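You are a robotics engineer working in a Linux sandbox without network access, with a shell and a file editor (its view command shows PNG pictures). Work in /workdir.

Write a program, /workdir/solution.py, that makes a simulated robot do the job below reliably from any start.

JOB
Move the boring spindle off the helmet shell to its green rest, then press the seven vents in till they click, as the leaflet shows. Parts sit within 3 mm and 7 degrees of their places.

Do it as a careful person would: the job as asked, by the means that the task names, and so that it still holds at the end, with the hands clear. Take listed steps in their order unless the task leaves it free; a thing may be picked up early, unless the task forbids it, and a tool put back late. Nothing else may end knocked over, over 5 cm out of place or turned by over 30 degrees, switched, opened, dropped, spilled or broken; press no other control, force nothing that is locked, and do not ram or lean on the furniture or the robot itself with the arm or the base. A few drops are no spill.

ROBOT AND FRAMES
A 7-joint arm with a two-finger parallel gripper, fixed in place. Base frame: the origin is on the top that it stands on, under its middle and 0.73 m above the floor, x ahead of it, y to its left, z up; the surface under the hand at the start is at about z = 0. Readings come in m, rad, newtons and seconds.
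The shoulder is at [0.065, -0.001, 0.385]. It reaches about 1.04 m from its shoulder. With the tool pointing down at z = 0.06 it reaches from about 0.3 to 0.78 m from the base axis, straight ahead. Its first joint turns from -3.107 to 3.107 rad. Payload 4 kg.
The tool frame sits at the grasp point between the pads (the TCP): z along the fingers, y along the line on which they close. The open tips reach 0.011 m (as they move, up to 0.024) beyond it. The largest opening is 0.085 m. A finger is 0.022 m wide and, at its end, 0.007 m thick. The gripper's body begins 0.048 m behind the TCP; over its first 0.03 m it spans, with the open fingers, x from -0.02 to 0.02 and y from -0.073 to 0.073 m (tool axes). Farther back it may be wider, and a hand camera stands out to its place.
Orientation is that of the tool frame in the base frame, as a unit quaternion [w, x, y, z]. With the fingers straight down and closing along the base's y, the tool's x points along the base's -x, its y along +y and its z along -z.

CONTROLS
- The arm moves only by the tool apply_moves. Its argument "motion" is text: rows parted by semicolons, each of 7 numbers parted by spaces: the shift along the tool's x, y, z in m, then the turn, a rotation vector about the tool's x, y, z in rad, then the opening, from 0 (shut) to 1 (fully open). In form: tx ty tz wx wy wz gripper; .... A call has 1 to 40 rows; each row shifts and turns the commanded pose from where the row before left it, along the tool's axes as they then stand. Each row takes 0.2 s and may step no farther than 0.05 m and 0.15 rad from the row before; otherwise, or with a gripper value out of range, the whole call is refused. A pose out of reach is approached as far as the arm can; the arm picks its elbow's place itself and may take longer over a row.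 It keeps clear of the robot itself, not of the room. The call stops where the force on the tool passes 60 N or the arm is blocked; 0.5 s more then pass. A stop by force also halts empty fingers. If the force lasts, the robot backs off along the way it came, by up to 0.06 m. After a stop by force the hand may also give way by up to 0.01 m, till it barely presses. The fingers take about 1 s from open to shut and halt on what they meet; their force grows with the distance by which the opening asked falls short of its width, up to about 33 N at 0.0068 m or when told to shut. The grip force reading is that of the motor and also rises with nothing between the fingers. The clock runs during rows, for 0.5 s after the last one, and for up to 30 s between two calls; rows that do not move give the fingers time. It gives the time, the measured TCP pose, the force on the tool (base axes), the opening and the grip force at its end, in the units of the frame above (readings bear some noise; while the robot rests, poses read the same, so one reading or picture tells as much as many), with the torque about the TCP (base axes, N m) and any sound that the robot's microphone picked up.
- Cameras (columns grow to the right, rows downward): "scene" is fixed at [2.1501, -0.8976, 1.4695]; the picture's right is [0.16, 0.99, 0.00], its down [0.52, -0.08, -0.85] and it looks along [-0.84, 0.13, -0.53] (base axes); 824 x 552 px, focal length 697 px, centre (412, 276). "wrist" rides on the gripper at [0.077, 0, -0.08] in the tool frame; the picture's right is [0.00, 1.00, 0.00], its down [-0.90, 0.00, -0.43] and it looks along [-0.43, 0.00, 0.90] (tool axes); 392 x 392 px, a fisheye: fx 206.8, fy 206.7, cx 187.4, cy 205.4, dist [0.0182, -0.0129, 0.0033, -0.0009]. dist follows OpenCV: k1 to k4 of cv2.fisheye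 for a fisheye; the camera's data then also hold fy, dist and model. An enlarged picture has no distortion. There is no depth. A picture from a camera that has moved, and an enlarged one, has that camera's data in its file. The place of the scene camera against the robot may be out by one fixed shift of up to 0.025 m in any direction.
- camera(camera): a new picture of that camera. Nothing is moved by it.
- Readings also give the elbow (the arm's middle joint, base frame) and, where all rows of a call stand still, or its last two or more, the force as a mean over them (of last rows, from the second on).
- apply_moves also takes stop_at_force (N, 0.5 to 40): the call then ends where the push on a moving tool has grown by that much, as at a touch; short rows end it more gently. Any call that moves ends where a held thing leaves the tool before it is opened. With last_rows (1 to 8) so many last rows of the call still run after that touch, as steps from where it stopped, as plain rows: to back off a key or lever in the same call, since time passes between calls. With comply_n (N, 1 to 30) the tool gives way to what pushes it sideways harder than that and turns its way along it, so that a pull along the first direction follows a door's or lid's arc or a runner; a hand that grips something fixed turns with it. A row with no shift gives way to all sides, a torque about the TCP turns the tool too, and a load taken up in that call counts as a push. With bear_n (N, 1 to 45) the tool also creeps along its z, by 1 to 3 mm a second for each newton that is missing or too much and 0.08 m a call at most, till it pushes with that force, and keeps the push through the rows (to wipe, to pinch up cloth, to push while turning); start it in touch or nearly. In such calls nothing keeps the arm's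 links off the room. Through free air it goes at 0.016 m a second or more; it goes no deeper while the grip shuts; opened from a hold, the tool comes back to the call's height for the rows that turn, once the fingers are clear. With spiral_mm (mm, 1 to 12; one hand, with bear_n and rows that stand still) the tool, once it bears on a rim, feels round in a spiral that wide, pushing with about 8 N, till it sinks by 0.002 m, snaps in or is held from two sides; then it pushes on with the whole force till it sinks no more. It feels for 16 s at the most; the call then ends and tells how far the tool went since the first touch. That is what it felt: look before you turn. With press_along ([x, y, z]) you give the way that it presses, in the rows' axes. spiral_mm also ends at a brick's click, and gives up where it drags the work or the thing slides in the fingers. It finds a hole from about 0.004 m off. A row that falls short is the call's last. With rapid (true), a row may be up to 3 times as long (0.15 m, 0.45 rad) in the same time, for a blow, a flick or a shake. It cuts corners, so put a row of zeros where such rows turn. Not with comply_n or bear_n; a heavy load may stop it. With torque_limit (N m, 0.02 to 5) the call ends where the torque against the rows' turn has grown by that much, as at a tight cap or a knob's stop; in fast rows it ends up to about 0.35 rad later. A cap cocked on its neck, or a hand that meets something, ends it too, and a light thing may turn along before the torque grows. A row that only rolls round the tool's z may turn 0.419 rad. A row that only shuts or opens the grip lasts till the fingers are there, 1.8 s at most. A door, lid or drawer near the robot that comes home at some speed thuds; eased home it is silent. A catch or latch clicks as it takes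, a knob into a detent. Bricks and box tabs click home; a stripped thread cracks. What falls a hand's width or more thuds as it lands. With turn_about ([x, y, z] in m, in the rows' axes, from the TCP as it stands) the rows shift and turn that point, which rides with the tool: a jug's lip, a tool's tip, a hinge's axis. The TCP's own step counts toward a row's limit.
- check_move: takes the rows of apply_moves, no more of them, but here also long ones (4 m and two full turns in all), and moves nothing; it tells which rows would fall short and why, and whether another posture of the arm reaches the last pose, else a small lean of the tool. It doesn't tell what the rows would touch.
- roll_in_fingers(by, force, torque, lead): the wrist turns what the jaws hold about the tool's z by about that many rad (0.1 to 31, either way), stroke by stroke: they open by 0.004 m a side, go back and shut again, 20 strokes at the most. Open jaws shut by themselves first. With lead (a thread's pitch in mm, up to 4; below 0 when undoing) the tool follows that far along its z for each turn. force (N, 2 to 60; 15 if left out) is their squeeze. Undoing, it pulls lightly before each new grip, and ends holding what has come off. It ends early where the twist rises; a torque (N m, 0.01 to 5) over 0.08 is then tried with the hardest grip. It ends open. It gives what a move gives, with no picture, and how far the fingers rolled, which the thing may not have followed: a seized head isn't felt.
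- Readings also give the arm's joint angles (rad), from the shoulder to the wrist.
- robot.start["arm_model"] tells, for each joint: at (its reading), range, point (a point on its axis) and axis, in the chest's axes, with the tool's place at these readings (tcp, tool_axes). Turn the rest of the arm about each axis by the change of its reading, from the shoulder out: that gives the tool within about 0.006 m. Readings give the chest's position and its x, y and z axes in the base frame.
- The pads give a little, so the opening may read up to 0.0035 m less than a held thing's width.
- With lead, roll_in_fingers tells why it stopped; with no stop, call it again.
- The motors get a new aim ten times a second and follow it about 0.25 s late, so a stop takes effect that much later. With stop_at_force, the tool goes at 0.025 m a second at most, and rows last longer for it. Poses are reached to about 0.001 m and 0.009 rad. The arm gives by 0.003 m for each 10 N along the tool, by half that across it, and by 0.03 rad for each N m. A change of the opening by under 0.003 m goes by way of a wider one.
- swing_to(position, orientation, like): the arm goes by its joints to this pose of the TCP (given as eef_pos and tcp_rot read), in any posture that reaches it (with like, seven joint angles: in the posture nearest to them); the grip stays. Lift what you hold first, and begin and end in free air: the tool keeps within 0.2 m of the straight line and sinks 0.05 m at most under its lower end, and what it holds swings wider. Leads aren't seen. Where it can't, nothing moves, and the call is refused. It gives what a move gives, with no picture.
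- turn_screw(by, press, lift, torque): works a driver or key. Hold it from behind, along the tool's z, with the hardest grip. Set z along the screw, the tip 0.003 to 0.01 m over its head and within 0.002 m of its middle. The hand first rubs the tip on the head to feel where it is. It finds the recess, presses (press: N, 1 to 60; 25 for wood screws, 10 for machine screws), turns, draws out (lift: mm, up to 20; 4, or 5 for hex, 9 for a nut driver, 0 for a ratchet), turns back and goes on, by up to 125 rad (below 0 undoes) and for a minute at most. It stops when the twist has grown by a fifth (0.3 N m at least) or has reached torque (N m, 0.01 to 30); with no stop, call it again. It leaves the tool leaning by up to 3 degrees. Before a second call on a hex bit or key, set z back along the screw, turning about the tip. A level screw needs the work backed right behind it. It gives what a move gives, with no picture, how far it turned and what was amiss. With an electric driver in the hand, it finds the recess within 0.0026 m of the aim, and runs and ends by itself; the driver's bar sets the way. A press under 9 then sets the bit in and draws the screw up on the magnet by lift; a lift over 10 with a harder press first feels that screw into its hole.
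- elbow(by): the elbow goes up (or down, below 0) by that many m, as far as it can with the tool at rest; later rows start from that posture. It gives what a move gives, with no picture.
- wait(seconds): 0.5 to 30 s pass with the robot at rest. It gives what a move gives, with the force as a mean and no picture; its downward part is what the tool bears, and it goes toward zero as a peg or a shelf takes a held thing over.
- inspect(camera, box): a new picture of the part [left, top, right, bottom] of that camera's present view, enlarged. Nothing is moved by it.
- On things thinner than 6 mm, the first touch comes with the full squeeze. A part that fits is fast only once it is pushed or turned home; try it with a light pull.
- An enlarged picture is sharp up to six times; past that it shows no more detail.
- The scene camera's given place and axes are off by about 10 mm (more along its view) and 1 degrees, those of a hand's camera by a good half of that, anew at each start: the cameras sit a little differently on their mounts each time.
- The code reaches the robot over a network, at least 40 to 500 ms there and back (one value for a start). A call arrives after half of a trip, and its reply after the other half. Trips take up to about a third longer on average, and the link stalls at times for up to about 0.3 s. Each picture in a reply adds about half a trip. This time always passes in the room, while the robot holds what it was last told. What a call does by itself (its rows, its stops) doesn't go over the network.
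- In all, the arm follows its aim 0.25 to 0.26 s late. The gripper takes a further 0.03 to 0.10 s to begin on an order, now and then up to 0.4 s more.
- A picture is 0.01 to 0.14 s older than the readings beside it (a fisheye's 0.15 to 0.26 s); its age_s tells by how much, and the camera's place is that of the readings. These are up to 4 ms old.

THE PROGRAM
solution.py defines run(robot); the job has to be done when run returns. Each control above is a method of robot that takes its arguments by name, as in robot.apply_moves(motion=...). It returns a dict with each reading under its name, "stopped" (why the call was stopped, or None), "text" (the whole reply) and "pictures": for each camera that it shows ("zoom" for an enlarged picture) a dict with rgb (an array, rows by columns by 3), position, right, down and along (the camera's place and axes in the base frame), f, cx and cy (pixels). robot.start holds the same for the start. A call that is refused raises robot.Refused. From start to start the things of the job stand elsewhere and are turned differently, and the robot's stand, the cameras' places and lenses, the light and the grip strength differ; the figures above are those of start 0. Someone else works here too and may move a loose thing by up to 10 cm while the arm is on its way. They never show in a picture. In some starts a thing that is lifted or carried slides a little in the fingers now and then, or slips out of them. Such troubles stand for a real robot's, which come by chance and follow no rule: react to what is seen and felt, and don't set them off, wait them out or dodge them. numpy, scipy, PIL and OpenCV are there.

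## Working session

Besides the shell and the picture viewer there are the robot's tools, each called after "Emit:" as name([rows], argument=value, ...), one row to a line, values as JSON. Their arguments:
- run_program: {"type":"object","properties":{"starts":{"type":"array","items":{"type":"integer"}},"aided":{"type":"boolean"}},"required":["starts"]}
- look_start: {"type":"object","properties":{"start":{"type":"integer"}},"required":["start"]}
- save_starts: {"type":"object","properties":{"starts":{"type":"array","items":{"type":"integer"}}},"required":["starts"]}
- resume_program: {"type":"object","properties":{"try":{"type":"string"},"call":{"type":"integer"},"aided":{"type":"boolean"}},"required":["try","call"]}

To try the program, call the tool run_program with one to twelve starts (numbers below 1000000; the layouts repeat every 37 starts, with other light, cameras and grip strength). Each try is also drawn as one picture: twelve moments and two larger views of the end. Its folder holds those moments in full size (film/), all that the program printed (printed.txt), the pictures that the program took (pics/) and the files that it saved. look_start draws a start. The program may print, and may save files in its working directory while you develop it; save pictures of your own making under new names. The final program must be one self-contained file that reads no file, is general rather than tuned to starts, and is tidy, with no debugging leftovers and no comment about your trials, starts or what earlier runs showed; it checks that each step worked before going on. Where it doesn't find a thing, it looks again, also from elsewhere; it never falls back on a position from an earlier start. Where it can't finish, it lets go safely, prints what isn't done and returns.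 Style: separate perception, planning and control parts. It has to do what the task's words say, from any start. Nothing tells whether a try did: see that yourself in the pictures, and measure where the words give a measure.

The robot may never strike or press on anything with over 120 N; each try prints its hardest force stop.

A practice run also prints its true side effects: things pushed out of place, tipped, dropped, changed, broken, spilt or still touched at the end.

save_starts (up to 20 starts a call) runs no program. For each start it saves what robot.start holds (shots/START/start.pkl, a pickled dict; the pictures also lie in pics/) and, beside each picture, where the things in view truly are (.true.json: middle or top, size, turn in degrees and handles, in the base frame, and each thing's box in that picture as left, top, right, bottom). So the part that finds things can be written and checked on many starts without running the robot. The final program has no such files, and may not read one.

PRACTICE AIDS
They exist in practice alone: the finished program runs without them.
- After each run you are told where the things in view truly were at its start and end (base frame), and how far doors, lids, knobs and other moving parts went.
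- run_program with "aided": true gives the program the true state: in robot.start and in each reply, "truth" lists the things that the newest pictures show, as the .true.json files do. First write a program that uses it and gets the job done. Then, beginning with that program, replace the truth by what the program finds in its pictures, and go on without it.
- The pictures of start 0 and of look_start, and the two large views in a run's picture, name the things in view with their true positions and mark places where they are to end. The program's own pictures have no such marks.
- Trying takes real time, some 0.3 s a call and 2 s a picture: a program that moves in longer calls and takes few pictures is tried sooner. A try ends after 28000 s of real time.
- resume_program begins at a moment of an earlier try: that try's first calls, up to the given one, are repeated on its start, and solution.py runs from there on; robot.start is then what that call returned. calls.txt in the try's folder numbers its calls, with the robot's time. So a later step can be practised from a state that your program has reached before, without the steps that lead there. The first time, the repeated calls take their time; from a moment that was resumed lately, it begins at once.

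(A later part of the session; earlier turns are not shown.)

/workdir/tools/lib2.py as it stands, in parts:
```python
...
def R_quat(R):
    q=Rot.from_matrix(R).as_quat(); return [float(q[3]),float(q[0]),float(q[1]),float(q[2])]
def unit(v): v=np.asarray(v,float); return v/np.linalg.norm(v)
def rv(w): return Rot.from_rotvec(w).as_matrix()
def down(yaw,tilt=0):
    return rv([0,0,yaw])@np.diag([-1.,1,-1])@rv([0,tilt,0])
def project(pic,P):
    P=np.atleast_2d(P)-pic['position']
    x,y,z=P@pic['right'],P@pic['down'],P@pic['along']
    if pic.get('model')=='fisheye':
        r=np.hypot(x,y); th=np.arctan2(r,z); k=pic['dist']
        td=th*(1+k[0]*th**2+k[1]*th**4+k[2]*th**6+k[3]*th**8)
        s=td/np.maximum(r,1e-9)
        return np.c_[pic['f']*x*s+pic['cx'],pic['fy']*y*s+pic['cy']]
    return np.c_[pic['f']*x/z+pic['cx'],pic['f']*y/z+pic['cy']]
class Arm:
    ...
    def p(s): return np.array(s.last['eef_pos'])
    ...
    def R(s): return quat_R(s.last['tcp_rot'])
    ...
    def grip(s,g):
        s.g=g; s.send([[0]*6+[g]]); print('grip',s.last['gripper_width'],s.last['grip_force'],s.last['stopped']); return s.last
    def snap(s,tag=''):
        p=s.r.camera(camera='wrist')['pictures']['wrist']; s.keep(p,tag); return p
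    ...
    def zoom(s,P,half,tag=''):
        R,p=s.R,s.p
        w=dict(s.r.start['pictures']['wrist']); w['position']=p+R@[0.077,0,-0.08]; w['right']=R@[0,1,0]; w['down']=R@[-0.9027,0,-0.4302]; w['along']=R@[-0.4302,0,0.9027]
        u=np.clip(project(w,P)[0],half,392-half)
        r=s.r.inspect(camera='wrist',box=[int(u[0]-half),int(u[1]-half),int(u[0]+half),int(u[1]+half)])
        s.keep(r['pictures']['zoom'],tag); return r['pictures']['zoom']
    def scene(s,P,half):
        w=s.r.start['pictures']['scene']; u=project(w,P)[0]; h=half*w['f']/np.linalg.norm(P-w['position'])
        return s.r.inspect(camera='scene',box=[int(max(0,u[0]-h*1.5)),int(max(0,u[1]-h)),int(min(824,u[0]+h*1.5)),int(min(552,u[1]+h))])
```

View /workdir/view/a.png

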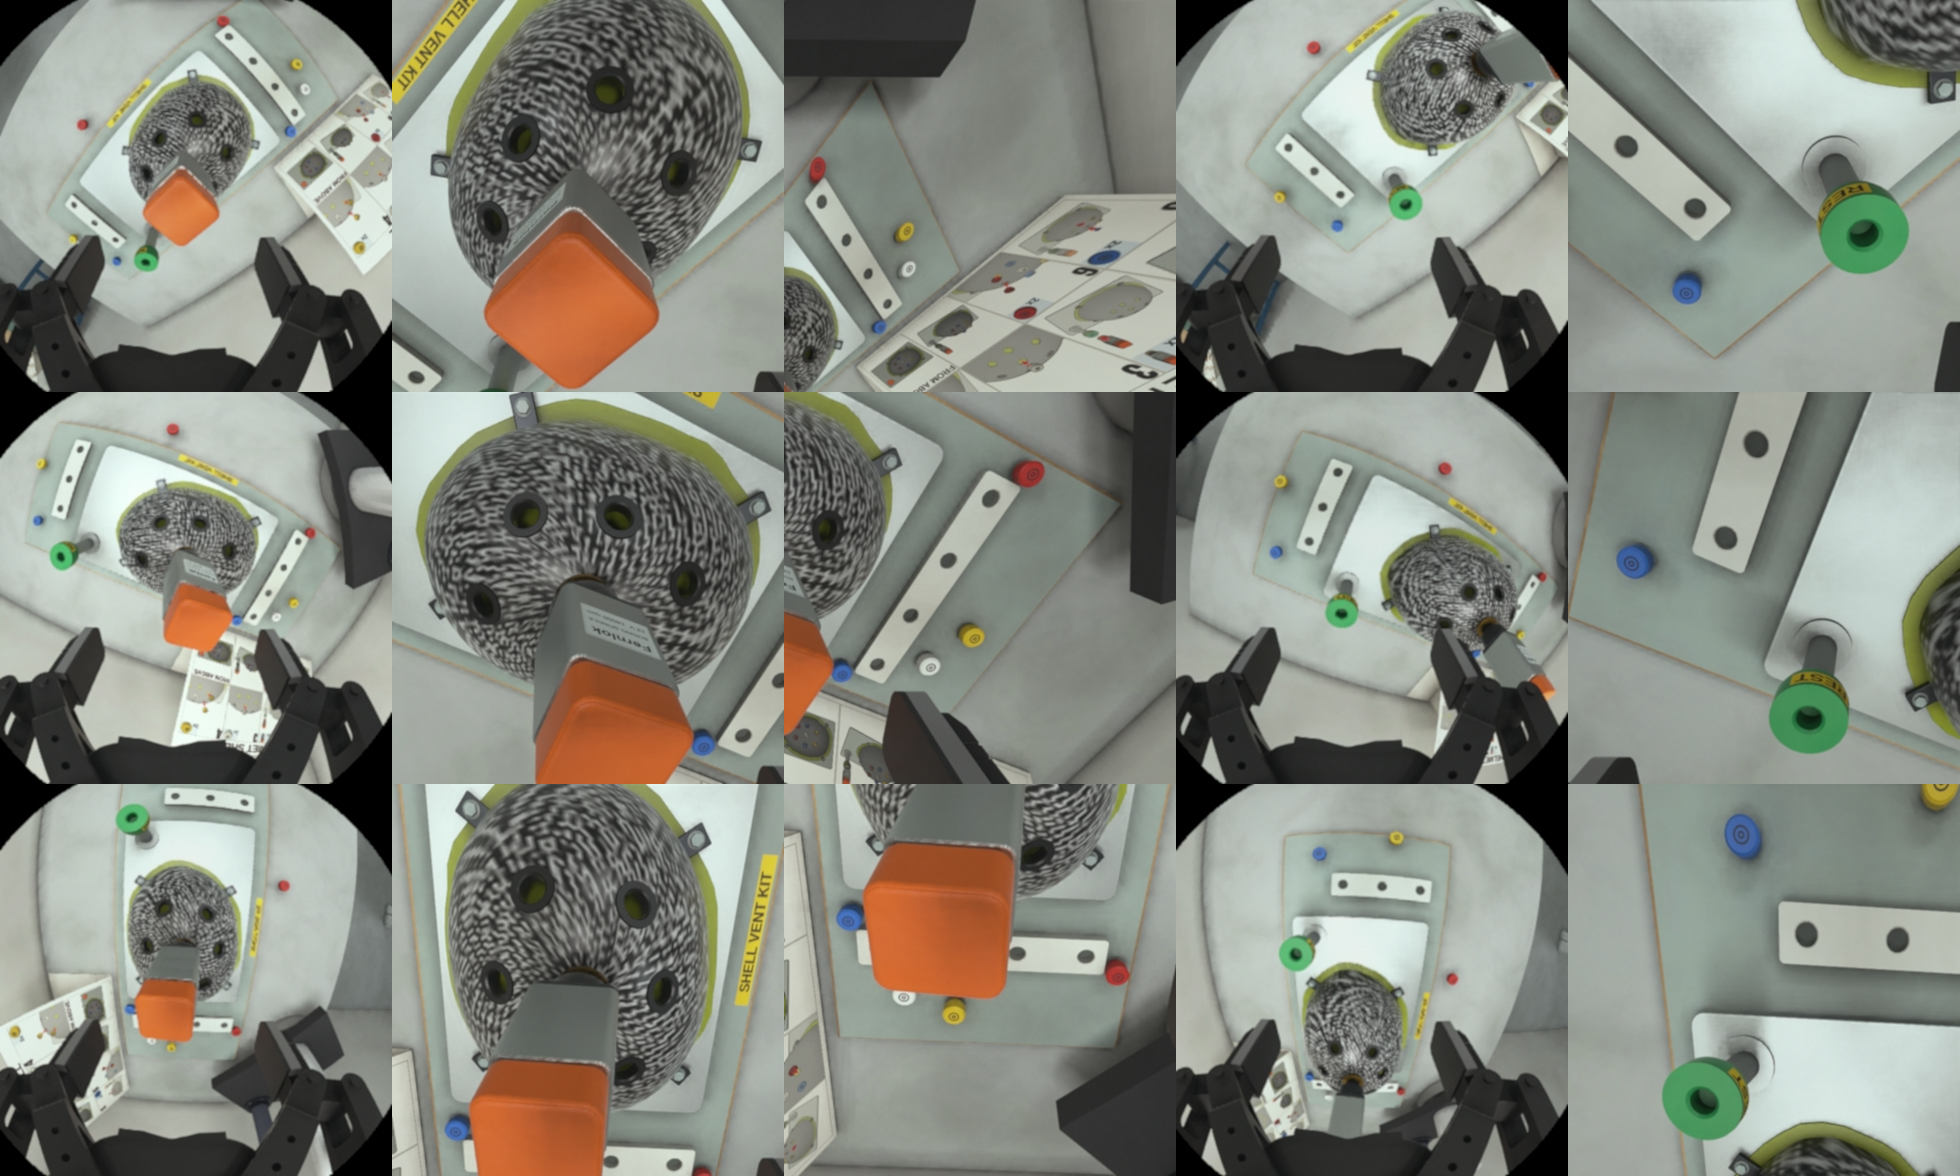

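```bash
cd /workdir; cat > tools/ortho.py <<'E'
import sys; sys.path.insert(0,'tools')
from lib2 import *
from PIL import Image
pics=pickle.load(open('runs/006_start8/pics.pkl','rb'))
c=np.array([0.453,0.01,0]); Rj=rv([0,0,-np.pi/4])
def ortho(p,z,res=0.001):
    xs=np.arange(-0.45,0.45,res); ys=np.arange(0.3,-0.3,-res)
    X,Y=np.meshgrid(xs,ys); P=np.c_[X.ravel(),Y.ravel(),np.full(X.size,z)]@Rj.T+c
    u=project(p,P).astype(np.float32).reshape(*X.shape,2)
    im=cv2.remap(p['rgb'],u[...,0],u[...,1],cv2.INTER_CUBIC)
    for x in np.arange(-0.4,0.41,0.1): im[::4,int(round((x+0.45)/res))]=(255,0,255)
    for y in np.arange(-0.2,0.21,0.1): im[int(round((0.3-y)/res)),::4]=(255,0,255)
    return im
W=[p for p in pics if p.get('model')=='fisheye']
Image.fromarray(np.vstack([np.hstack([ortho(W[0],0.022),ortho(W[1],0.022)]),np.hstack([ortho(W[2],0.022),ortho(W[5],0.022)])])).save('view/a.png')
E
python3 tools/ortho.py
```

```text
(no output)
```

View /workdir/view/a.png

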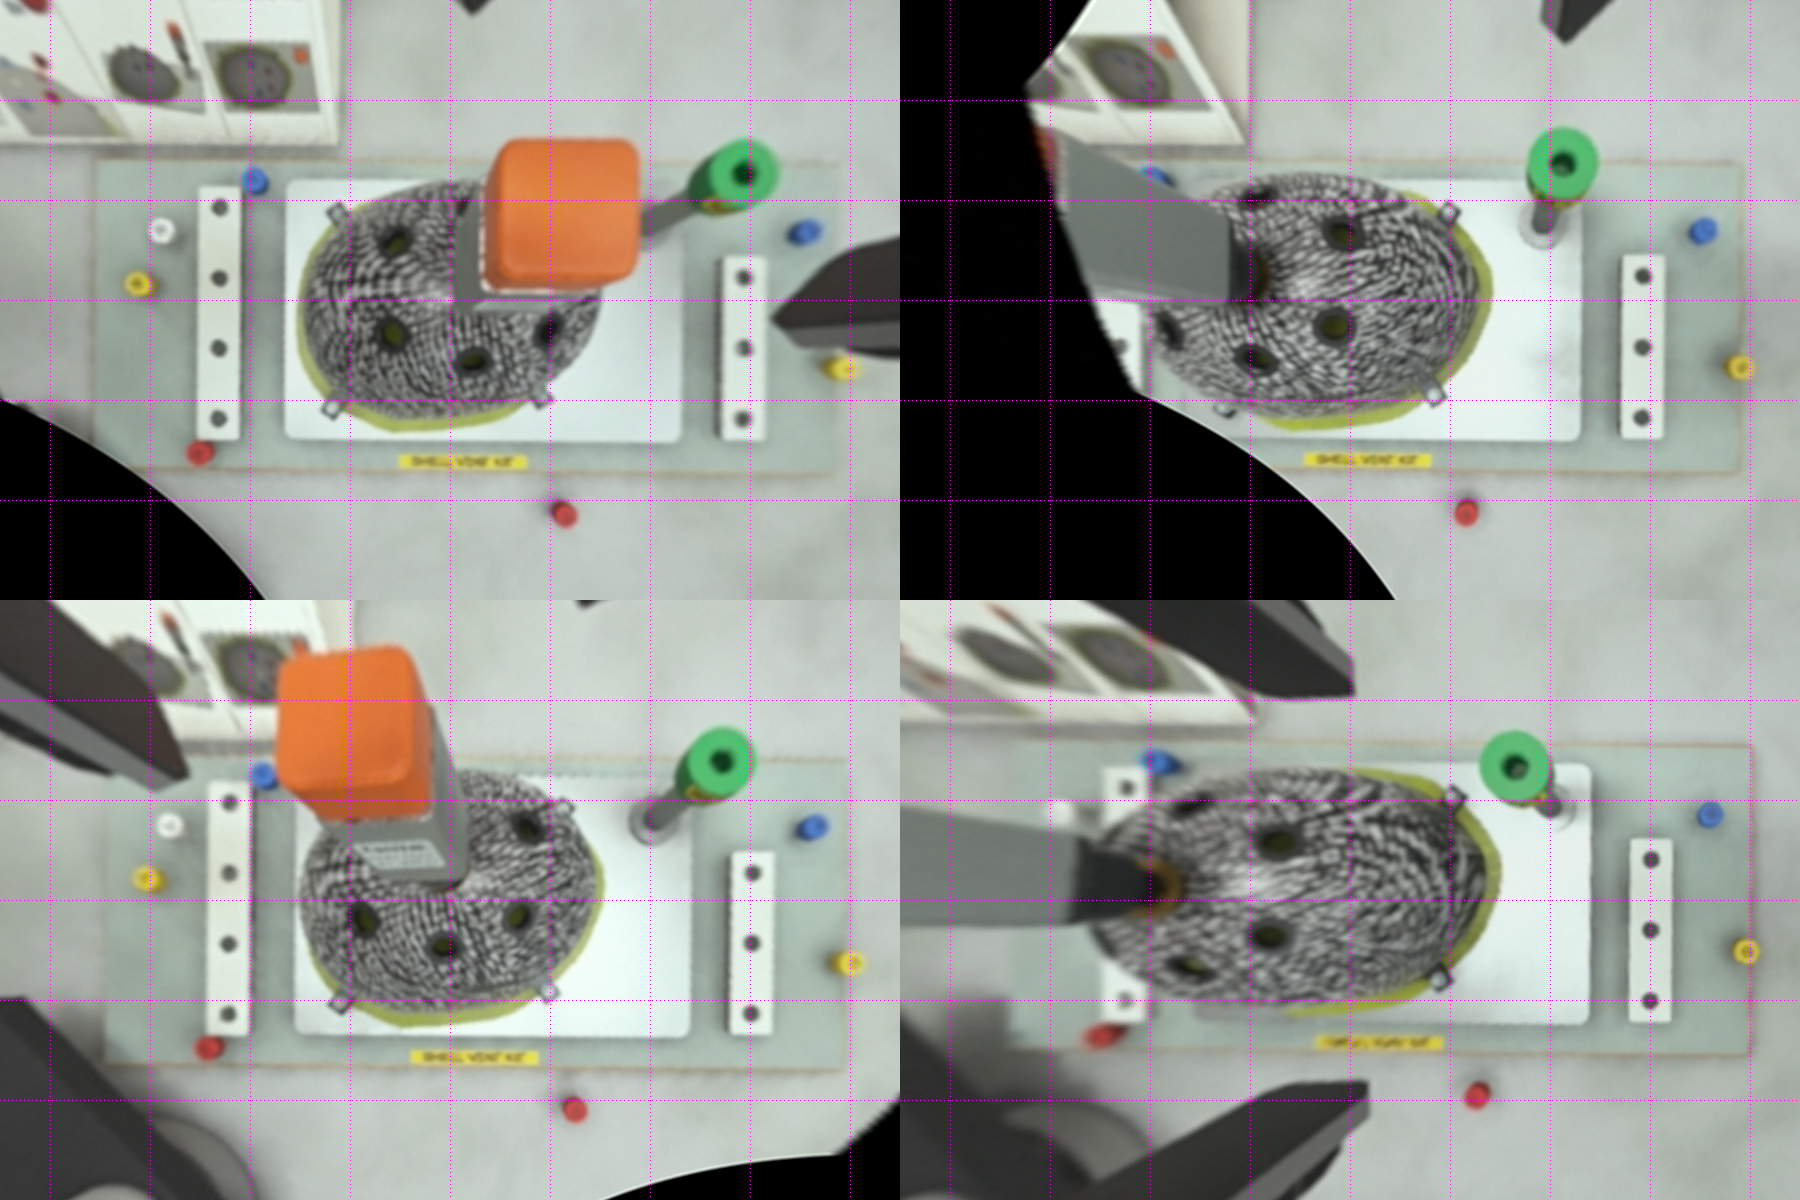

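```bash
cd /workdir; cat > tools/ba.py <<'E'
import sys; sys.path.insert(0,'tools')
from lib2 import *
from PIL import Image
from scipy.optimize import least_squares
from scipy.ndimage import map_coordinates, gaussian_filter
def corrected(p,he):
    q=dict(p); R=np.c_[p['right'],p['down'],p['along']]
    U,_,V=np.linalg.svd(R); R=U@V
    q['position']=p['position']+R@he[:3]; R=R@rv(he[3:6]); q['right'],q['down'],q['along']=R.T
    return q
def rays(p,u):
    x=(u[:,0]-p['cx'])/p['f']; y=(u[:,1]-p['cy'])/p.get('fy',p['f'])
    if p.get('model')=='fisheye':
        td=np.hypot(x,y); th=td.copy(); k=p['dist']
        for _ in range(8): th=td/(1+k[0]*th**2+k[1]*th**4+k[2]*th**6+k[3]*th**8)
        s=np.sin(th)/np.maximum(td,1e-9); d=np.c_[x*s,y*s,np.cos(th)]
    else: d=np.c_[x,y,np.ones(len(x))]; d/=np.linalg.norm(d,axis=1)[:,None]
    return d@np.array([p['right'],p['down'],p['along']])
def basis(n):
    a=unit(np.cross(n,[1,0,0] if abs(n[0])<.9 else [0,1,0])); return a,np.cross(n,a)
def samp(im,u): return map_coordinates(im,[u[...,1],u[...,0]],order=1,cval=np.nan)
ANG=np.linspace(0,2*np.pi,48,endpoint=False)
def ring(n):
    a,b=basis(n); return np.cos(ANG)[:,None]*a+np.sin(ANG)[:,None]*b
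def coarse(p,im,c,n,r,pol,rng):
    a,b=basis(n); g=np.arange(-rng,rng+1e-9,0.001); S=(g[:,None,None]*a+g[None,:,None]*b).reshape(-1,3)
    D=ring(n)
    f=lambda rr: samp(im,project(p,(c+S[:,None]+D*rr).reshape(-1,3))).reshape(len(S),-1)
    s=np.nan_to_num(pol*(f(r+0.002)-f(r-0.002))); s=np.sort(s,1)[:,:36].mean(1)
    return c+S[s.argmax()],s.max()
def edges(p,im,c,n,r,pol,w):
    D=ring(n); rs=r+np.linspace(-w,w,41)
    P=c+D[:,None]*rs[None,:,None]
    v=samp(im,project(p,P.reshape(-1,3))).reshape(len(D),-1)
    g=np.nan_to_num(np.gradient(gaussian_filter(v,(0,2),mode='nearest'),axis=1)); g=np.abs(g) if pol==0 else pol*g
    k=g.argmax(1); ok=(k>2)&(k<38)&(g.max(1)>0.3*np.median(g.max(1)))
    k=np.clip(k,1,39); i=np.arange(len(D)); d=0.5*(g[i,k-1]-g[i,k+1])/(g[i,k-1]-2*g[i,k]+g[i,k+1]-1e-9)
    rr=rs[k]+d*(rs[1]-rs[0])
    return project(p,c+D*rr[:,None])[ok]
def resid(p,u,c,n,r):
    d=rays(p,u); t=((c-p['position'])@n)/(d@n); X=p['position']+d*t[:,None]-c
    rho=np.linalg.norm(X,axis=1); e=X/rho[:,None]
    tang=np.cross(n,e); m=np.cross(d,tang); m/=np.linalg.norm(m,axis=1)[:,None]
    return (rho-r)*np.abs((m*e).sum(1))/t*p['f']
E
cat > tools/recon1.py <<'E'
import sys; sys.path.insert(0,'tools')
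from ba import *
pics=pickle.load(open('runs/006_start8/pics.pkl','rb'))
c0=np.array([0.453,0.01,0]); Rj=rv([0,0,-np.pi/4]); Z=np.array([0,0,1.])
F=[[-0.228,y,0.022,0.0083] for y in(-.105,-.035,.035,.105)]+[[0.295,y,0.022,0.0083] for y in(-.105,-.035,.035)]+[[0.2,0.09,0.125,0.025]]
F=np.array(F); he=np.zeros(6)
for it,rng in enumerate((0.014,0.008,0.003,0.002)):
    obs=[]
    for i,p in enumerate(pics):
        q=corrected(p,he); rgb=p['rgb'].astype(float); gray=rgb.mean(2); green=rgb[...,1]-0.5*(rgb[...,0]+rgb[...,2])
        for j,f in enumerate(F):
            c=c0+Rj@f[:3]; u=project(q,c)[0]
            if not(20<u[0]<372 and 20<u[1]<372) or (c-q['position'])@q['along']<0: continue
            im,pol=(gray,1) if j<7 else (green,-1)
            c,s=coarse(q,im,c,Z,f[3],pol,rng if j<7 else rng*1.5)
            if s<(45 if j<7 else 15): continue
            obs.append((i,j,edges(q,im,c,Z,f[3],pol,0.003)))
    def fun(x):
        G=x[6:].reshape(-1,4); Q=[corrected(p,x[:6]) for p in pics]
        return np.concatenate([resid(Q[i],u,c0+Rj@G[j,:3],Z,G[j,3]) for i,j,u in obs]+[(G[:7,2]-0.022)*1e5])
    s=least_squares(fun,np.r_[he,F.ravel()],loss='cauchy',f_scale=0.5 if it else 3,x_scale=0.001)
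    he=s.x[:6];F=s.x[6:].reshape(-1,4); print(len(obs),np.median(np.abs(s.fun)),he); print(F)
Q=[corrected(p,he) for p in pics]
for i,j,u in obs:
    r=resid(Q[i],u,c0+Rj@F[j,:3],Z,F[j,3]); print((i,j),pics[i].get('model','')[:1],round(np.median(r),2),round(np.median(abs(r)),2),end=' | ')
np.save('view/he8.npy',he)
E
python3 tools/recon1.py
```

```text
53 0.27646884233876345 [ 0.0039  0.0072  0.0055  0.0035  0.0069 -0.0104]
[[-0.2289 -0.1115  0.022   0.0082]
 [-0.2292 -0.0415  0.022   0.0082]
 [-0.2293  0.0287  0.022   0.0081]
 [-0.2297  0.099   0.022   0.0082]
 [ 0.2933 -0.1053  0.022   0.0078]
 [ 0.2923 -0.0351  0.022   0.0084]
 [ 0.2921  0.0352  0.022   0.0084]
 [ 0.1914  0.0852  0.1459  0.024 ]]
52 0.25216865198345456 [ 0.0039  0.0072  0.0054  0.0037  0.0067 -0.0106]
[[-0.2289 -0.1116  0.022   0.0083]
 [-0.2291 -0.0415  0.022   0.0083]
 [-0.2293  0.0287  0.022   0.0082]
 [-0.2297  0.099   0.022   0.0082]
 [ 0.2934 -0.1054  0.022   0.0079]
 [ 0.2924 -0.035   0.022   0.0084]
 [ 0.2922  0.0352  0.022   0.0084]
 [ 0.1914  0.0852  0.1459  0.024 ]]
52 0.25143458502356 [ 0.004   0.0072  0.0054  0.0037  0.0067 -0.0108]
[[-0.2289 -0.1116  0.022   0.0083]
 [-0.2291 -0.0415  0.022   0.0083]
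 [-0.2294  0.0287  0.022   0.0082]
 [-0.2298  0.0989  0.022   0.0082]
 [ 0.2935 -0.1054  0.022   0.0079]
 [ 0.2924 -0.035   0.022   0.0084]
 [ 0.2922  0.0352  0.022   0.0084]
 [ 0.1913  0.0852  0.146   0.024 ]]
51 0.2490762182175519 [ 0.0039  0.0072  0.0057  0.0039  0.0067 -0.0106]
[[-0.2288 -0.1115  0.022   0.0083]
 [-0.229  -0.0415  0.022   0.0083]
 [-0.2292  0.0287  0.022   0.0082]
 [-0.2297  0.0989  0.022   0.0083]
 [ 0.2934 -0.1054  0.022   0.0079]
 [ 0.2923 -0.035   0.022   0.0084]
 [ 0.2921  0.0352  0.022   0.0084]
 [ 0.1914  0.0852  0.1459  0.024 ]]
(0, 0) f -0.1 0.2 | (0, 1) f -0.2 0.25 | (0, 2) f -0.26 0.34 | (0, 3) f -0.1 0.18 | (0, 4) f -0.2 0.36 | (0, 5) f -0.37 0.4 | (0, 6) f -0.43 0.43 | (0, 7) f -0.15 0.3 | (2, 0)  -0.03 0.11 | (2, 1)  0.01 0.1 | (2, 2)  -0.08 0.14 | (2, 3)  -0.0 0.12 | (3, 4) f 0.09 0.36 | (3, 5) f -0.06 0.52 | (3, 6) f -0.51 0.6 | (3, 7) f -0.04 0.62 | (4, 5)  0.09 0.16 | (4, 6)  0.12 0.19 | (4, 7)  0.02 0.2 | (5, 0) f -0.42 0.47 | (5, 1) f -0.28 0.33 | (5, 2) f -0.15 0.4 | (5, 3) f -0.24 0.39 | (5, 4) f -0.05 0.23 | (5, 5) f -0.35 0.35 | (5, 6) f -0.41 0.41 | (5, 7) f -0.21 0.4 | (6, 3)  0.12 0.16 | (7, 0)  0.12 0.12 | (7, 1)  0.1 0.12 | (7, 2)  0.15 0.15 | (7, 3)  0.04 0.11 | (8, 0) f -0.29 0.36 | (8, 4) f 0.05 0.19 | (8, 5) f -0.25 0.47 | (8, 6) f -0.38 0.57 | (8, 7) f 0.04 0.37 | (9, 5)  0.01 0.49 | (9, 6)  0.1 0.56 | (9, 7)  0.12 0.41 | (10, 0) f -0.26 0.57 | (10, 7) f -0.1 0.36 | (12, 0)  0.1 0.15 | (12, 1)  0.03 0.15 | (13, 4) f 0.04 0.35 | (13, 5) f -0.23 0.4 | (13, 6) f -0.22 0.42 | (13, 7) f 0.0 0.53 | (14, 5)  0.07 0.07 | (14, 6)  0.14 0.14 | (14, 7)  0.01 0.14 | 
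```

```bash
cd /workdir; cat >> tools/lib2.py <<'E'
class Kin:
    def __init__(s,start):
        m=start['arm_model']; c=np.array(start['chest position'])
        s.at=np.array(m['at']); s.pt=np.array(m['point'])+c; s.ax=np.array([unit(a) for a in m['axis']]); s.lim=np.array(m['range'])
        s.tcp=np.array(m['tcp'])+c; s.R0=Rot.from_matrix(np.array(m['tool_axes']).T).as_matrix()
    def fk(s,q):
        R=np.eye(3);t=np.zeros(3);P=[];A=[]
        for i in range(7):
            P.append(R@s.pt[i]+t);A.append(R@s.ax[i])
            Q=rv(s.ax[i]*(q[i]-s.at[i])); t=t+R@(s.pt[i]-Q@s.pt[i]); R=R@Q
        return R@s.tcp+t,R@s.R0,np.array(P),np.array(A)
    def ik(s,p,R,q):
        q=np.array(q,float); free=[0,1,3,4,5,6]
        for _ in range(100):
            x,Q,P,A=s.fk(q); e=np.r_[p-x,Rot.from_matrix(R@Q.T).as_rotvec()]
            if np.linalg.norm(e)<1e-5: break
            J=np.vstack([np.cross(A,x-P).T,A.T])[:,free]
            d=np.linalg.solve(J.T@J+1e-4*np.eye(6),J.T@e); q[free]+=d*min(1,0.4/np.abs(d).max())
        return (q+np.pi)%(2*np.pi)-np.pi
class Arm2(Arm):
    def __init__(s,robot):
        super().__init__(robot); s.cp=s.p; s.cR=s.R; s.k=Kin(robot.start)
    def rows(s,p,R,g,step=0.045,ang=0.14):
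        d=np.asarray(p)-s.cp; w=Rot.from_matrix(s.cR.T@R).as_rotvec()
        n=max(1,int(np.ceil(max(np.linalg.norm(d)/step,np.linalg.norm(w)/ang))))
        out=[];Rc=s.cR.copy()
        for i in range(n):
            out.append(list(Rc.T@d/n)+list(w/n)+[g]); Rc=Rc@rv(w/n)
        return out
    def go(s,p,R=None,g=None,**kw):
        R=s.cR if R is None else R
        r=super().go(p,R,g,**kw); s.cp=np.array(p,float); s.cR=R
        if r['stopped'] or kw.get('bear_n'): s.cp=s.p; s.cR=s.R
        if 'sound' in r['text'] or 'click' in r['text'] or r['stopped']: print('   ',r['text'].replace('\n',' | '))
        return r
    def swing(s,p,R):
        az=np.arctan2(p[1],p[0]-0.06)
        q=s.k.ik(np.array(p),R,[az,0.4,0,1.4,0,1.3,0])
        t=s.last['time_s']
        s.last=s.r.swing_to(position=[float(x) for x in p],orientation=R_quat(R),like=[float(x) for x in q]); s.cp=np.array(p,float);s.cR=R
        print('swing',q,s.last['joint angles'],(s.p-p)*1000,round(s.last['time_s']-t,1),(s.k.fk(s.last['joint angles'])[0]-s.p)*1000)
E
cat tools/lib2.py > solution.py; cat >> solution.py <<'E'
def run(robot):
    a=Arm2(robot)
    print(a.k.fk(np.zeros(7)))
    T=robot.start['truth']
    sp=[t for t in T if 'spindle' in t['name']][0]
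    c=np.array(sp['centre']); yaw=np.radians(sp['yaw'])
    Rj=rv([0,0,yaw])
    J=lambda x,y,z: np.r_[c[:2],0]+Rj@np.array([x,y,z])
    R=down(yaw+np.pi/2)
    a.swing(J(0,0,0.45),R)
    a.go(J(0,0,0.36)); a.go(J(0,0,0.285)); a.snap('pre'); a.grip(0); a.snap('held')
    a.go(J(0,0,0.33),step=0.015); a.snap('lift'); a.scene(J(0,0,0.27),0.12); print(robot.wait(seconds=1)['text'])
    a.go(J(0.1914,0.0852,0.33)); a.snap('over'); a.go(J(0.1914,0.0852,0.28)); a.scene(J(0.19,0.085,0.2),0.1); a.snap('over')
    a.go(J(0.1914,0.0852,0.22),stop_at_force=8,step=0.01)
    a.scene(J(0.19,0.085,0.2),0.1)
    a.grip(1); a.go(a.p+[0,0,0.13]); a.snap('done')
    for y in (-0.7,-1.57,np.pi,1.8,0.9):
        a.swing(J(0,0,0.36),down(y)); a.go(J(0,0,0.27))
        a.snap('w'); a.zoom(J(0,0,0.17),100,'helmet')
        for d in ((0.05,0),(-0.05,0)): a.zoom(J(*d,0.17),55,'helmet')
        a.go(J(0,0,0.40)); a.snap('w')
    a.scene(J(0,0,0.12),0.1)
    a.swing(J(0,0,0.38),down(np.pi))
    for P in ((0.5,-0.3,0.38),(0.5,-0.3,0.1),(0.5,-0.3,0.38),(0.4,0.3,0.38),(0.7,0,0.38)): a.go(P)
E
```

```text
(no output)
```

Emit:
run_program(starts=[8], aided=true)

```text
start 8: the program ran to its end; ended at 97 s after 67 calls; force stops 0; side effects: none; picture: runs/007_start8/film.png
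truly, at the start (base frame, m): boring spindle middle [0.453, 0.01, 0.242], turned -45.0 degrees; red vent middle [0.18, 0.082, 0.021], turned -72.0 degrees; blue vent middle [0.756, -0.18, 0.021], turned 81.0 degrees; yellow vent middle [0.254, 0.241, 0.021], turned -76.0 degrees; yellow vent middle [0.687, -0.3, 0.021], turned 90.0 degrees; blue vent middle [0.406, 0.235, 0.021], turned -58.0 degrees; red vent middle [0.393, -0.218, 0.011], turned 89.0 degrees; white vent middle [0.307, 0.262, 0.021], turned 20.0 degrees
truly, at the end (base frame, m): boring spindle middle [0.649, -0.065, 0.206], turned -45.0 degrees; red vent middle [0.18, 0.082, 0.021], turned -72.0 degrees; blue vent middle [0.756, -0.18, 0.021], turned 81.0 degrees; yellow vent middle [0.254, 0.241, 0.021], turned -76.0 degrees; yellow vent middle [0.687, -0.3, 0.021], turned 90.0 degrees; red vent middle [0.393, -0.218, 0.011], turned 89.0 degrees; white vent middle [0.307, 0.262, 0.021], turned 20.0 degrees; helmet shell jig middle [0.478, -0.014, 0.095], turned -45.0 degrees; shell vent kit board middle [0.462, -0.005, 0.011], turned -45.0 degrees
] [0.035, 0.25, 0.021, 1.724, -0.009, 1.169, 1.557] [-0.2 -0.1 -0.3] 3.4 [ 0.0568 -0.385  -0.249 ]
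go [0.453 0.01  0.27 ] err [ 0.7 -0.2  0.8] [4. 4. 1.] None [0.2, -0.6, 0.5] [0.026, 0.367, 0.01, 1.885, -0.009, 0.895, 1.559] 51.9
go [0.453 0.01  0.4  ] err [ 0.1 -0.1  0.4] [-1.  4.  1.] None [0.3, -0.7, -0.2] [0.019, 0.216, 0.0, 1.63, -0.003, 1.293, 1.552] 53.6
swing [ 0.0219  0.2496  0.      1.7228  0.0001  1.1691 -0.0219] [0.044, 0.251, 0.03, 1.721, -0.01, 1.173, -0.009] [ 0.  -0.4 -0.3] 5.4 [-0.0668  0.3541  0.2145]
go [0.453 0.01  0.27 ] err [ 0.4  0.3 -0.9] [ 2. -6. -4.] None [-0.2, 0.1, 1.0] [0.04, 0.368, 0.026, 1.888, -0.014, 0.892, -0.005] 60.0
go [0.453 0.01  0.4  ] err [-0.2  0.3 -0.1] [ 2. -0. -2.] None [0.3, 0.0, -0.6] [0.044, 0.216, 0.028, 1.634, -0.009, 1.292, -0.012] 61.8
swing [ 0.0218  0.2494  0.      1.723   0.0001  1.1691 -1.3634] [0.033, 0.248, 0.014, 1.726, -0.005, 1.166, -1.36] [-0.1  0.5 -0.4] 4.7 [-0.0316 -0.0604  0.0697]
go [0.453 0.01  0.27 ] err [-0.6 -0.2 -0.4] [ 0. -3.  1.] None [-0.5, -1.0, -0.3] [0.033, 0.363, 0.017, 1.894, -0.01, 0.885, -1.351] 67.5
go [0.453 0.01  0.4  ] err [ 0.  -0.7  0.5] [6. 1. 1.] None [0.4, -0.2, -0.3] [0.044, 0.213, 0.031, 1.635, -0.009, 1.288, -1.353] 69.2
swing [ 0.0218  0.2493  0.      1.7232  0.0001  1.169  -2.2635] [0.066, 0.25, 0.056, 1.724, -0.014, 1.171, -2.248] [-0.1 -0.5  0.1] 3.5 [-0.1655  0.2101 -0.6579]
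go [0.453 0.01  0.27 ] err [-1.   0.7 -0.7] [-4.  3. -0.] None [0.1, 0.1, -0.9] [0.04, 0.365, 0.023, 1.892, -0.009, 0.888, -2.257] 73.7
go [0.453 0.01  0.4  ] err [ 0.1  1.2 -0.2] [ 2.  1. -0.] None [0.4, 0.7, -0.1] [0.058, 0.215, 0.04, 1.635, -0.009, 1.29, -2.257] 75.4
swing [ 0.0219  0.2322  0.      1.6779  0.0001  1.2315 -0.0219] [0.003, 0.236, -0.023, 1.674, 0.005, 1.236, -0.031] [0.2 0.  0.2] 7.5 [-0.2877 -0.0516 -0.4491]
go [ 0.5  -0.3   0.38] err [-0.2 -0.3  0.1] [ 4. -4.  2.] None [-0.2, -0.2, 0.3] [-0.532, 0.56, 0.127, 1.178, -0.07, 1.414, 0.649] 84.9
go [ 0.5 -0.3  0.1] err [-0.2  0.6  0.4] [-0. -2. -2.] None [1.0, 0.9, 0.3] [-0.538, 0.892, 0.103, 1.543, -0.12, 0.712, 0.698] 87.0
go [ 0.5  -0.3   0.38] err [-0.1  0.8  0.3] [-2.  0. -2.] None [0.9, 0.7, -0.7] [-0.527, 0.553, 0.131, 1.187, -0.068, 1.403, 0.651] 89.0
go [0.4  0.3  0.38] err [ 0.3  0.3 -0.2] [-2. -2. -2.] None [0.1, 0.4, 0.0] [0.581, 0.382, -0.202, 1.477, 0.079, 1.293, -0.789] 93.1
go [0.7  0.   0.38] err [-0.5  1.6  1.8] [-2.  0. -2.] None [0.0, -0.8, -0.2] [-0.017, 0.897, -0.072, 0.536, 0.058, 1.71, -0.017] 96.5
```

```bash
cd /workdir; cut -c1-520 runs/007_start8/printed.txt | head -42; python3 - <<'E'
from PIL import Image
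import glob
fs=sorted(glob.glob('runs/007_start8/pics/*.png'))[2:]
ims=[Image.open(f) for f in fs]
big=[i for i in ims if i.width>400]; sm=[i for i in ims if i.width<400]
W=Image.new('RGB',(392*5,330+392*3))
for k,i in enumerate(big): W.paste(i.resize((490,328)),(490*k,0))
for k,i in enumerate(sm[:15]): W.paste(i,(392*(k%5),330+392*(k//5)))
W.save('view/a.png')
E
```

```text
(array([0.06  , 0.0013, 1.4293]), array([[-1.    ,  0.0002,  0.    ],
       [-0.0002, -1.    , -0.0001],
       [ 0.    , -0.0001,  1.    ]]), array([[ 0.0599,  0.    ,  0.2563],
       [ 0.0599, -0.0054,  0.3846],
       [ 0.0599, -0.0118,  0.595 ],
       [ 0.0599, -0.0054,  0.8054],
       [ 0.06  ,  0.0009,  1.0138],
       [ 0.06  ,  0.0011,  1.1198],
       [ 0.06  ,  0.0013,  1.2873]]), array([[ 0.    ,  0.    ,  1.    ],
       [-0.    ,  1.    ,  0.    ],
       [ 0.    ,  0.    , -1.    ],
       [-0.0001,  1.    ,  0.    ],
       [ 0.    ,  0.0001, -1.    ],
       [-0.0002,  1.    ,  0.0001],
       [-0.    ,  0.0001, -1.    ]]))
swing [ 0.0219  0.1939  0.      1.4981  0.0001  1.4495 -2.3781] [0.056, 0.195, 0.04, 1.497, -0.009, 1.452, -2.367] [0.2 0.5 0. ] 14.9 [-0.0755  0.8023 -0.1149]
go [0.453 0.01  0.36 ] err [ 0.   0.6 -1.1] [-3.  3. -3.] None [0.2, 0.1, 0.8] [0.021, 0.255, -0.003, 1.721, 0.0, 1.171, -2.377] 16.1
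go [0.453 0.01  0.285] err [ 0.3  0.  -1.7] [-3.  3. -3.] None [-0.4, 0.3, -0.6] [0.026, 0.346, 0.005, 1.866, -0.003, 0.935, -2.372] 17.1
grip 0.0484 24.3 None
go [0.453 0.01  0.33 ] err [-0.5  0.  -1. ] [-3.  1. -3.] None [-0.2, 0.3, -5.0] [0.033, 0.283, 0.014, 1.787, -0.003, 1.075, -2.37] 20.7
time_s: 22.5
eef_pos: [0.4528, 0.01, 0.3292]
tcp_rot: [-0.001, -0.384, 0.923, 0.001]
contact_force: [-0.2, 0.5, -5.3]
mean force: [0.05, -0.12, -5.46]
ft_torque: [0.06, -0.01, 0.0]
gripper_width: 0.0484
grip_force: 23.7
joint angles: [0.031, 0.283, 0.014, 1.785, -0.003, 1.075, -2.37]
elbow: [0.1771, -0.0017, 0.7897]
chest position: [-0.0001, -0.0, 0.3846]
chest axes: [[1.0, 0.0, -0.0001], [0.0, 1.0, 0.0], [0.0001, 0.0, 1.0]]
go [ 0.6486 -0.0651  0.33  ] err [-0.5 -0.5 -2. ] [-6.  4. -3.] None [-0.1, -0.1, -6.3] [-0.094, 0.742, 0.042, 1.014, -0.03, 1.393, -2.222] 24.1
go [ 0.6486 -0.0651  0.28  ] err [-0.2 -0.3  0.2] [-1.  2. -3.] None [-0.3, -0.1, -5.3] [-0.089, 0.77, 0.049, 1.114, -0.035, 1.26, -2.218] 25.2
go [ 0.6486 -0.0651  0.22  ] err [ 0.5  0.4 27.9] [-2. -1. -3.] stopped in row 6: the force on the tool changed by as much as was asked; the commanded pose now lies on the row's line, as far along as the tool got [0.6, 0.2, -4.1] [-0.098, 0.801, 0.03, 1.161, -0.024, 1.182, -2.225] 27.9
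    time_s: 27.9 | eef_pos: [0.6491, -0.0647, 0.2479] | tcp_rot: [0.0, -0.384, 0.923, 0.001] | contact_force: [0.6, 0.2, -4.1] | ft_torque: [0.1, -0.04, 0.03] | gripper_width: 0.0484 | grip_force: 24.1 | joint angles: [-0.098, 0.801, 0.03, 1.161, -0.024, 1.182, -2.225] | elbow: [0.3588, -0.0374, 0.6777] | joints allow a turn about the tool's z of: [1.222, -5.934] | chest position: [-0.0001, -0.0, 0.3846] | chest axes: [[1.0, 0.0, -0.0001], [0.0, 1.0, 0.0], [0.0001, 0.0, 1.0]] | stopped in row 6: the force on the to
grip 0.0851 0.1 None
go [ 0.6482 -0.0654  0.3779] err [-2.1  0.1  0.3] [0. 0. 0.] None [0.7, -0.4, -1.0] [-0.091, 0.714, 0.054, 0.904, -0.037, 1.524, -2.218] 30.5
swing [0.0221 0.2493 0.     1.7232 0.0001 1.169  2.4195] [-0.028, 0.25, -0.065, 1.724, 0.017, 1.168, 2.396] [-0.2 -0.1  0.2] 14.3 [-0.5725  0.7488 -0.3349]
go [0.453 0.01  0.27 ] err [-0.1 -0.4  0.6] [ 2. -1.  2.] None [0.3, 0.4, -0.3] [0.002, 0.363, -0.026, 1.89, 0.014, 0.888, 2.403] 45.8
go [0.453 0.01  0.4  ] err [-0.4 -0.1  0.2] [-3. -3.  4.] None [1.3, 0.5, 0.2] [-0.014, 0.215, -0.045, 1.635, 0.01, 1.288, 2.405] 47.5
swing [0.0221 0.2495 0.     1.723  0.0001 1.1691 1.5494] [0.035, 0.25, 0.021, 1.724, -0.009, 1.169, 1.557] [-0.2 -0.1 -0.3] 3.4 [ 0.0568 -0.385  -0.249 ]
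```

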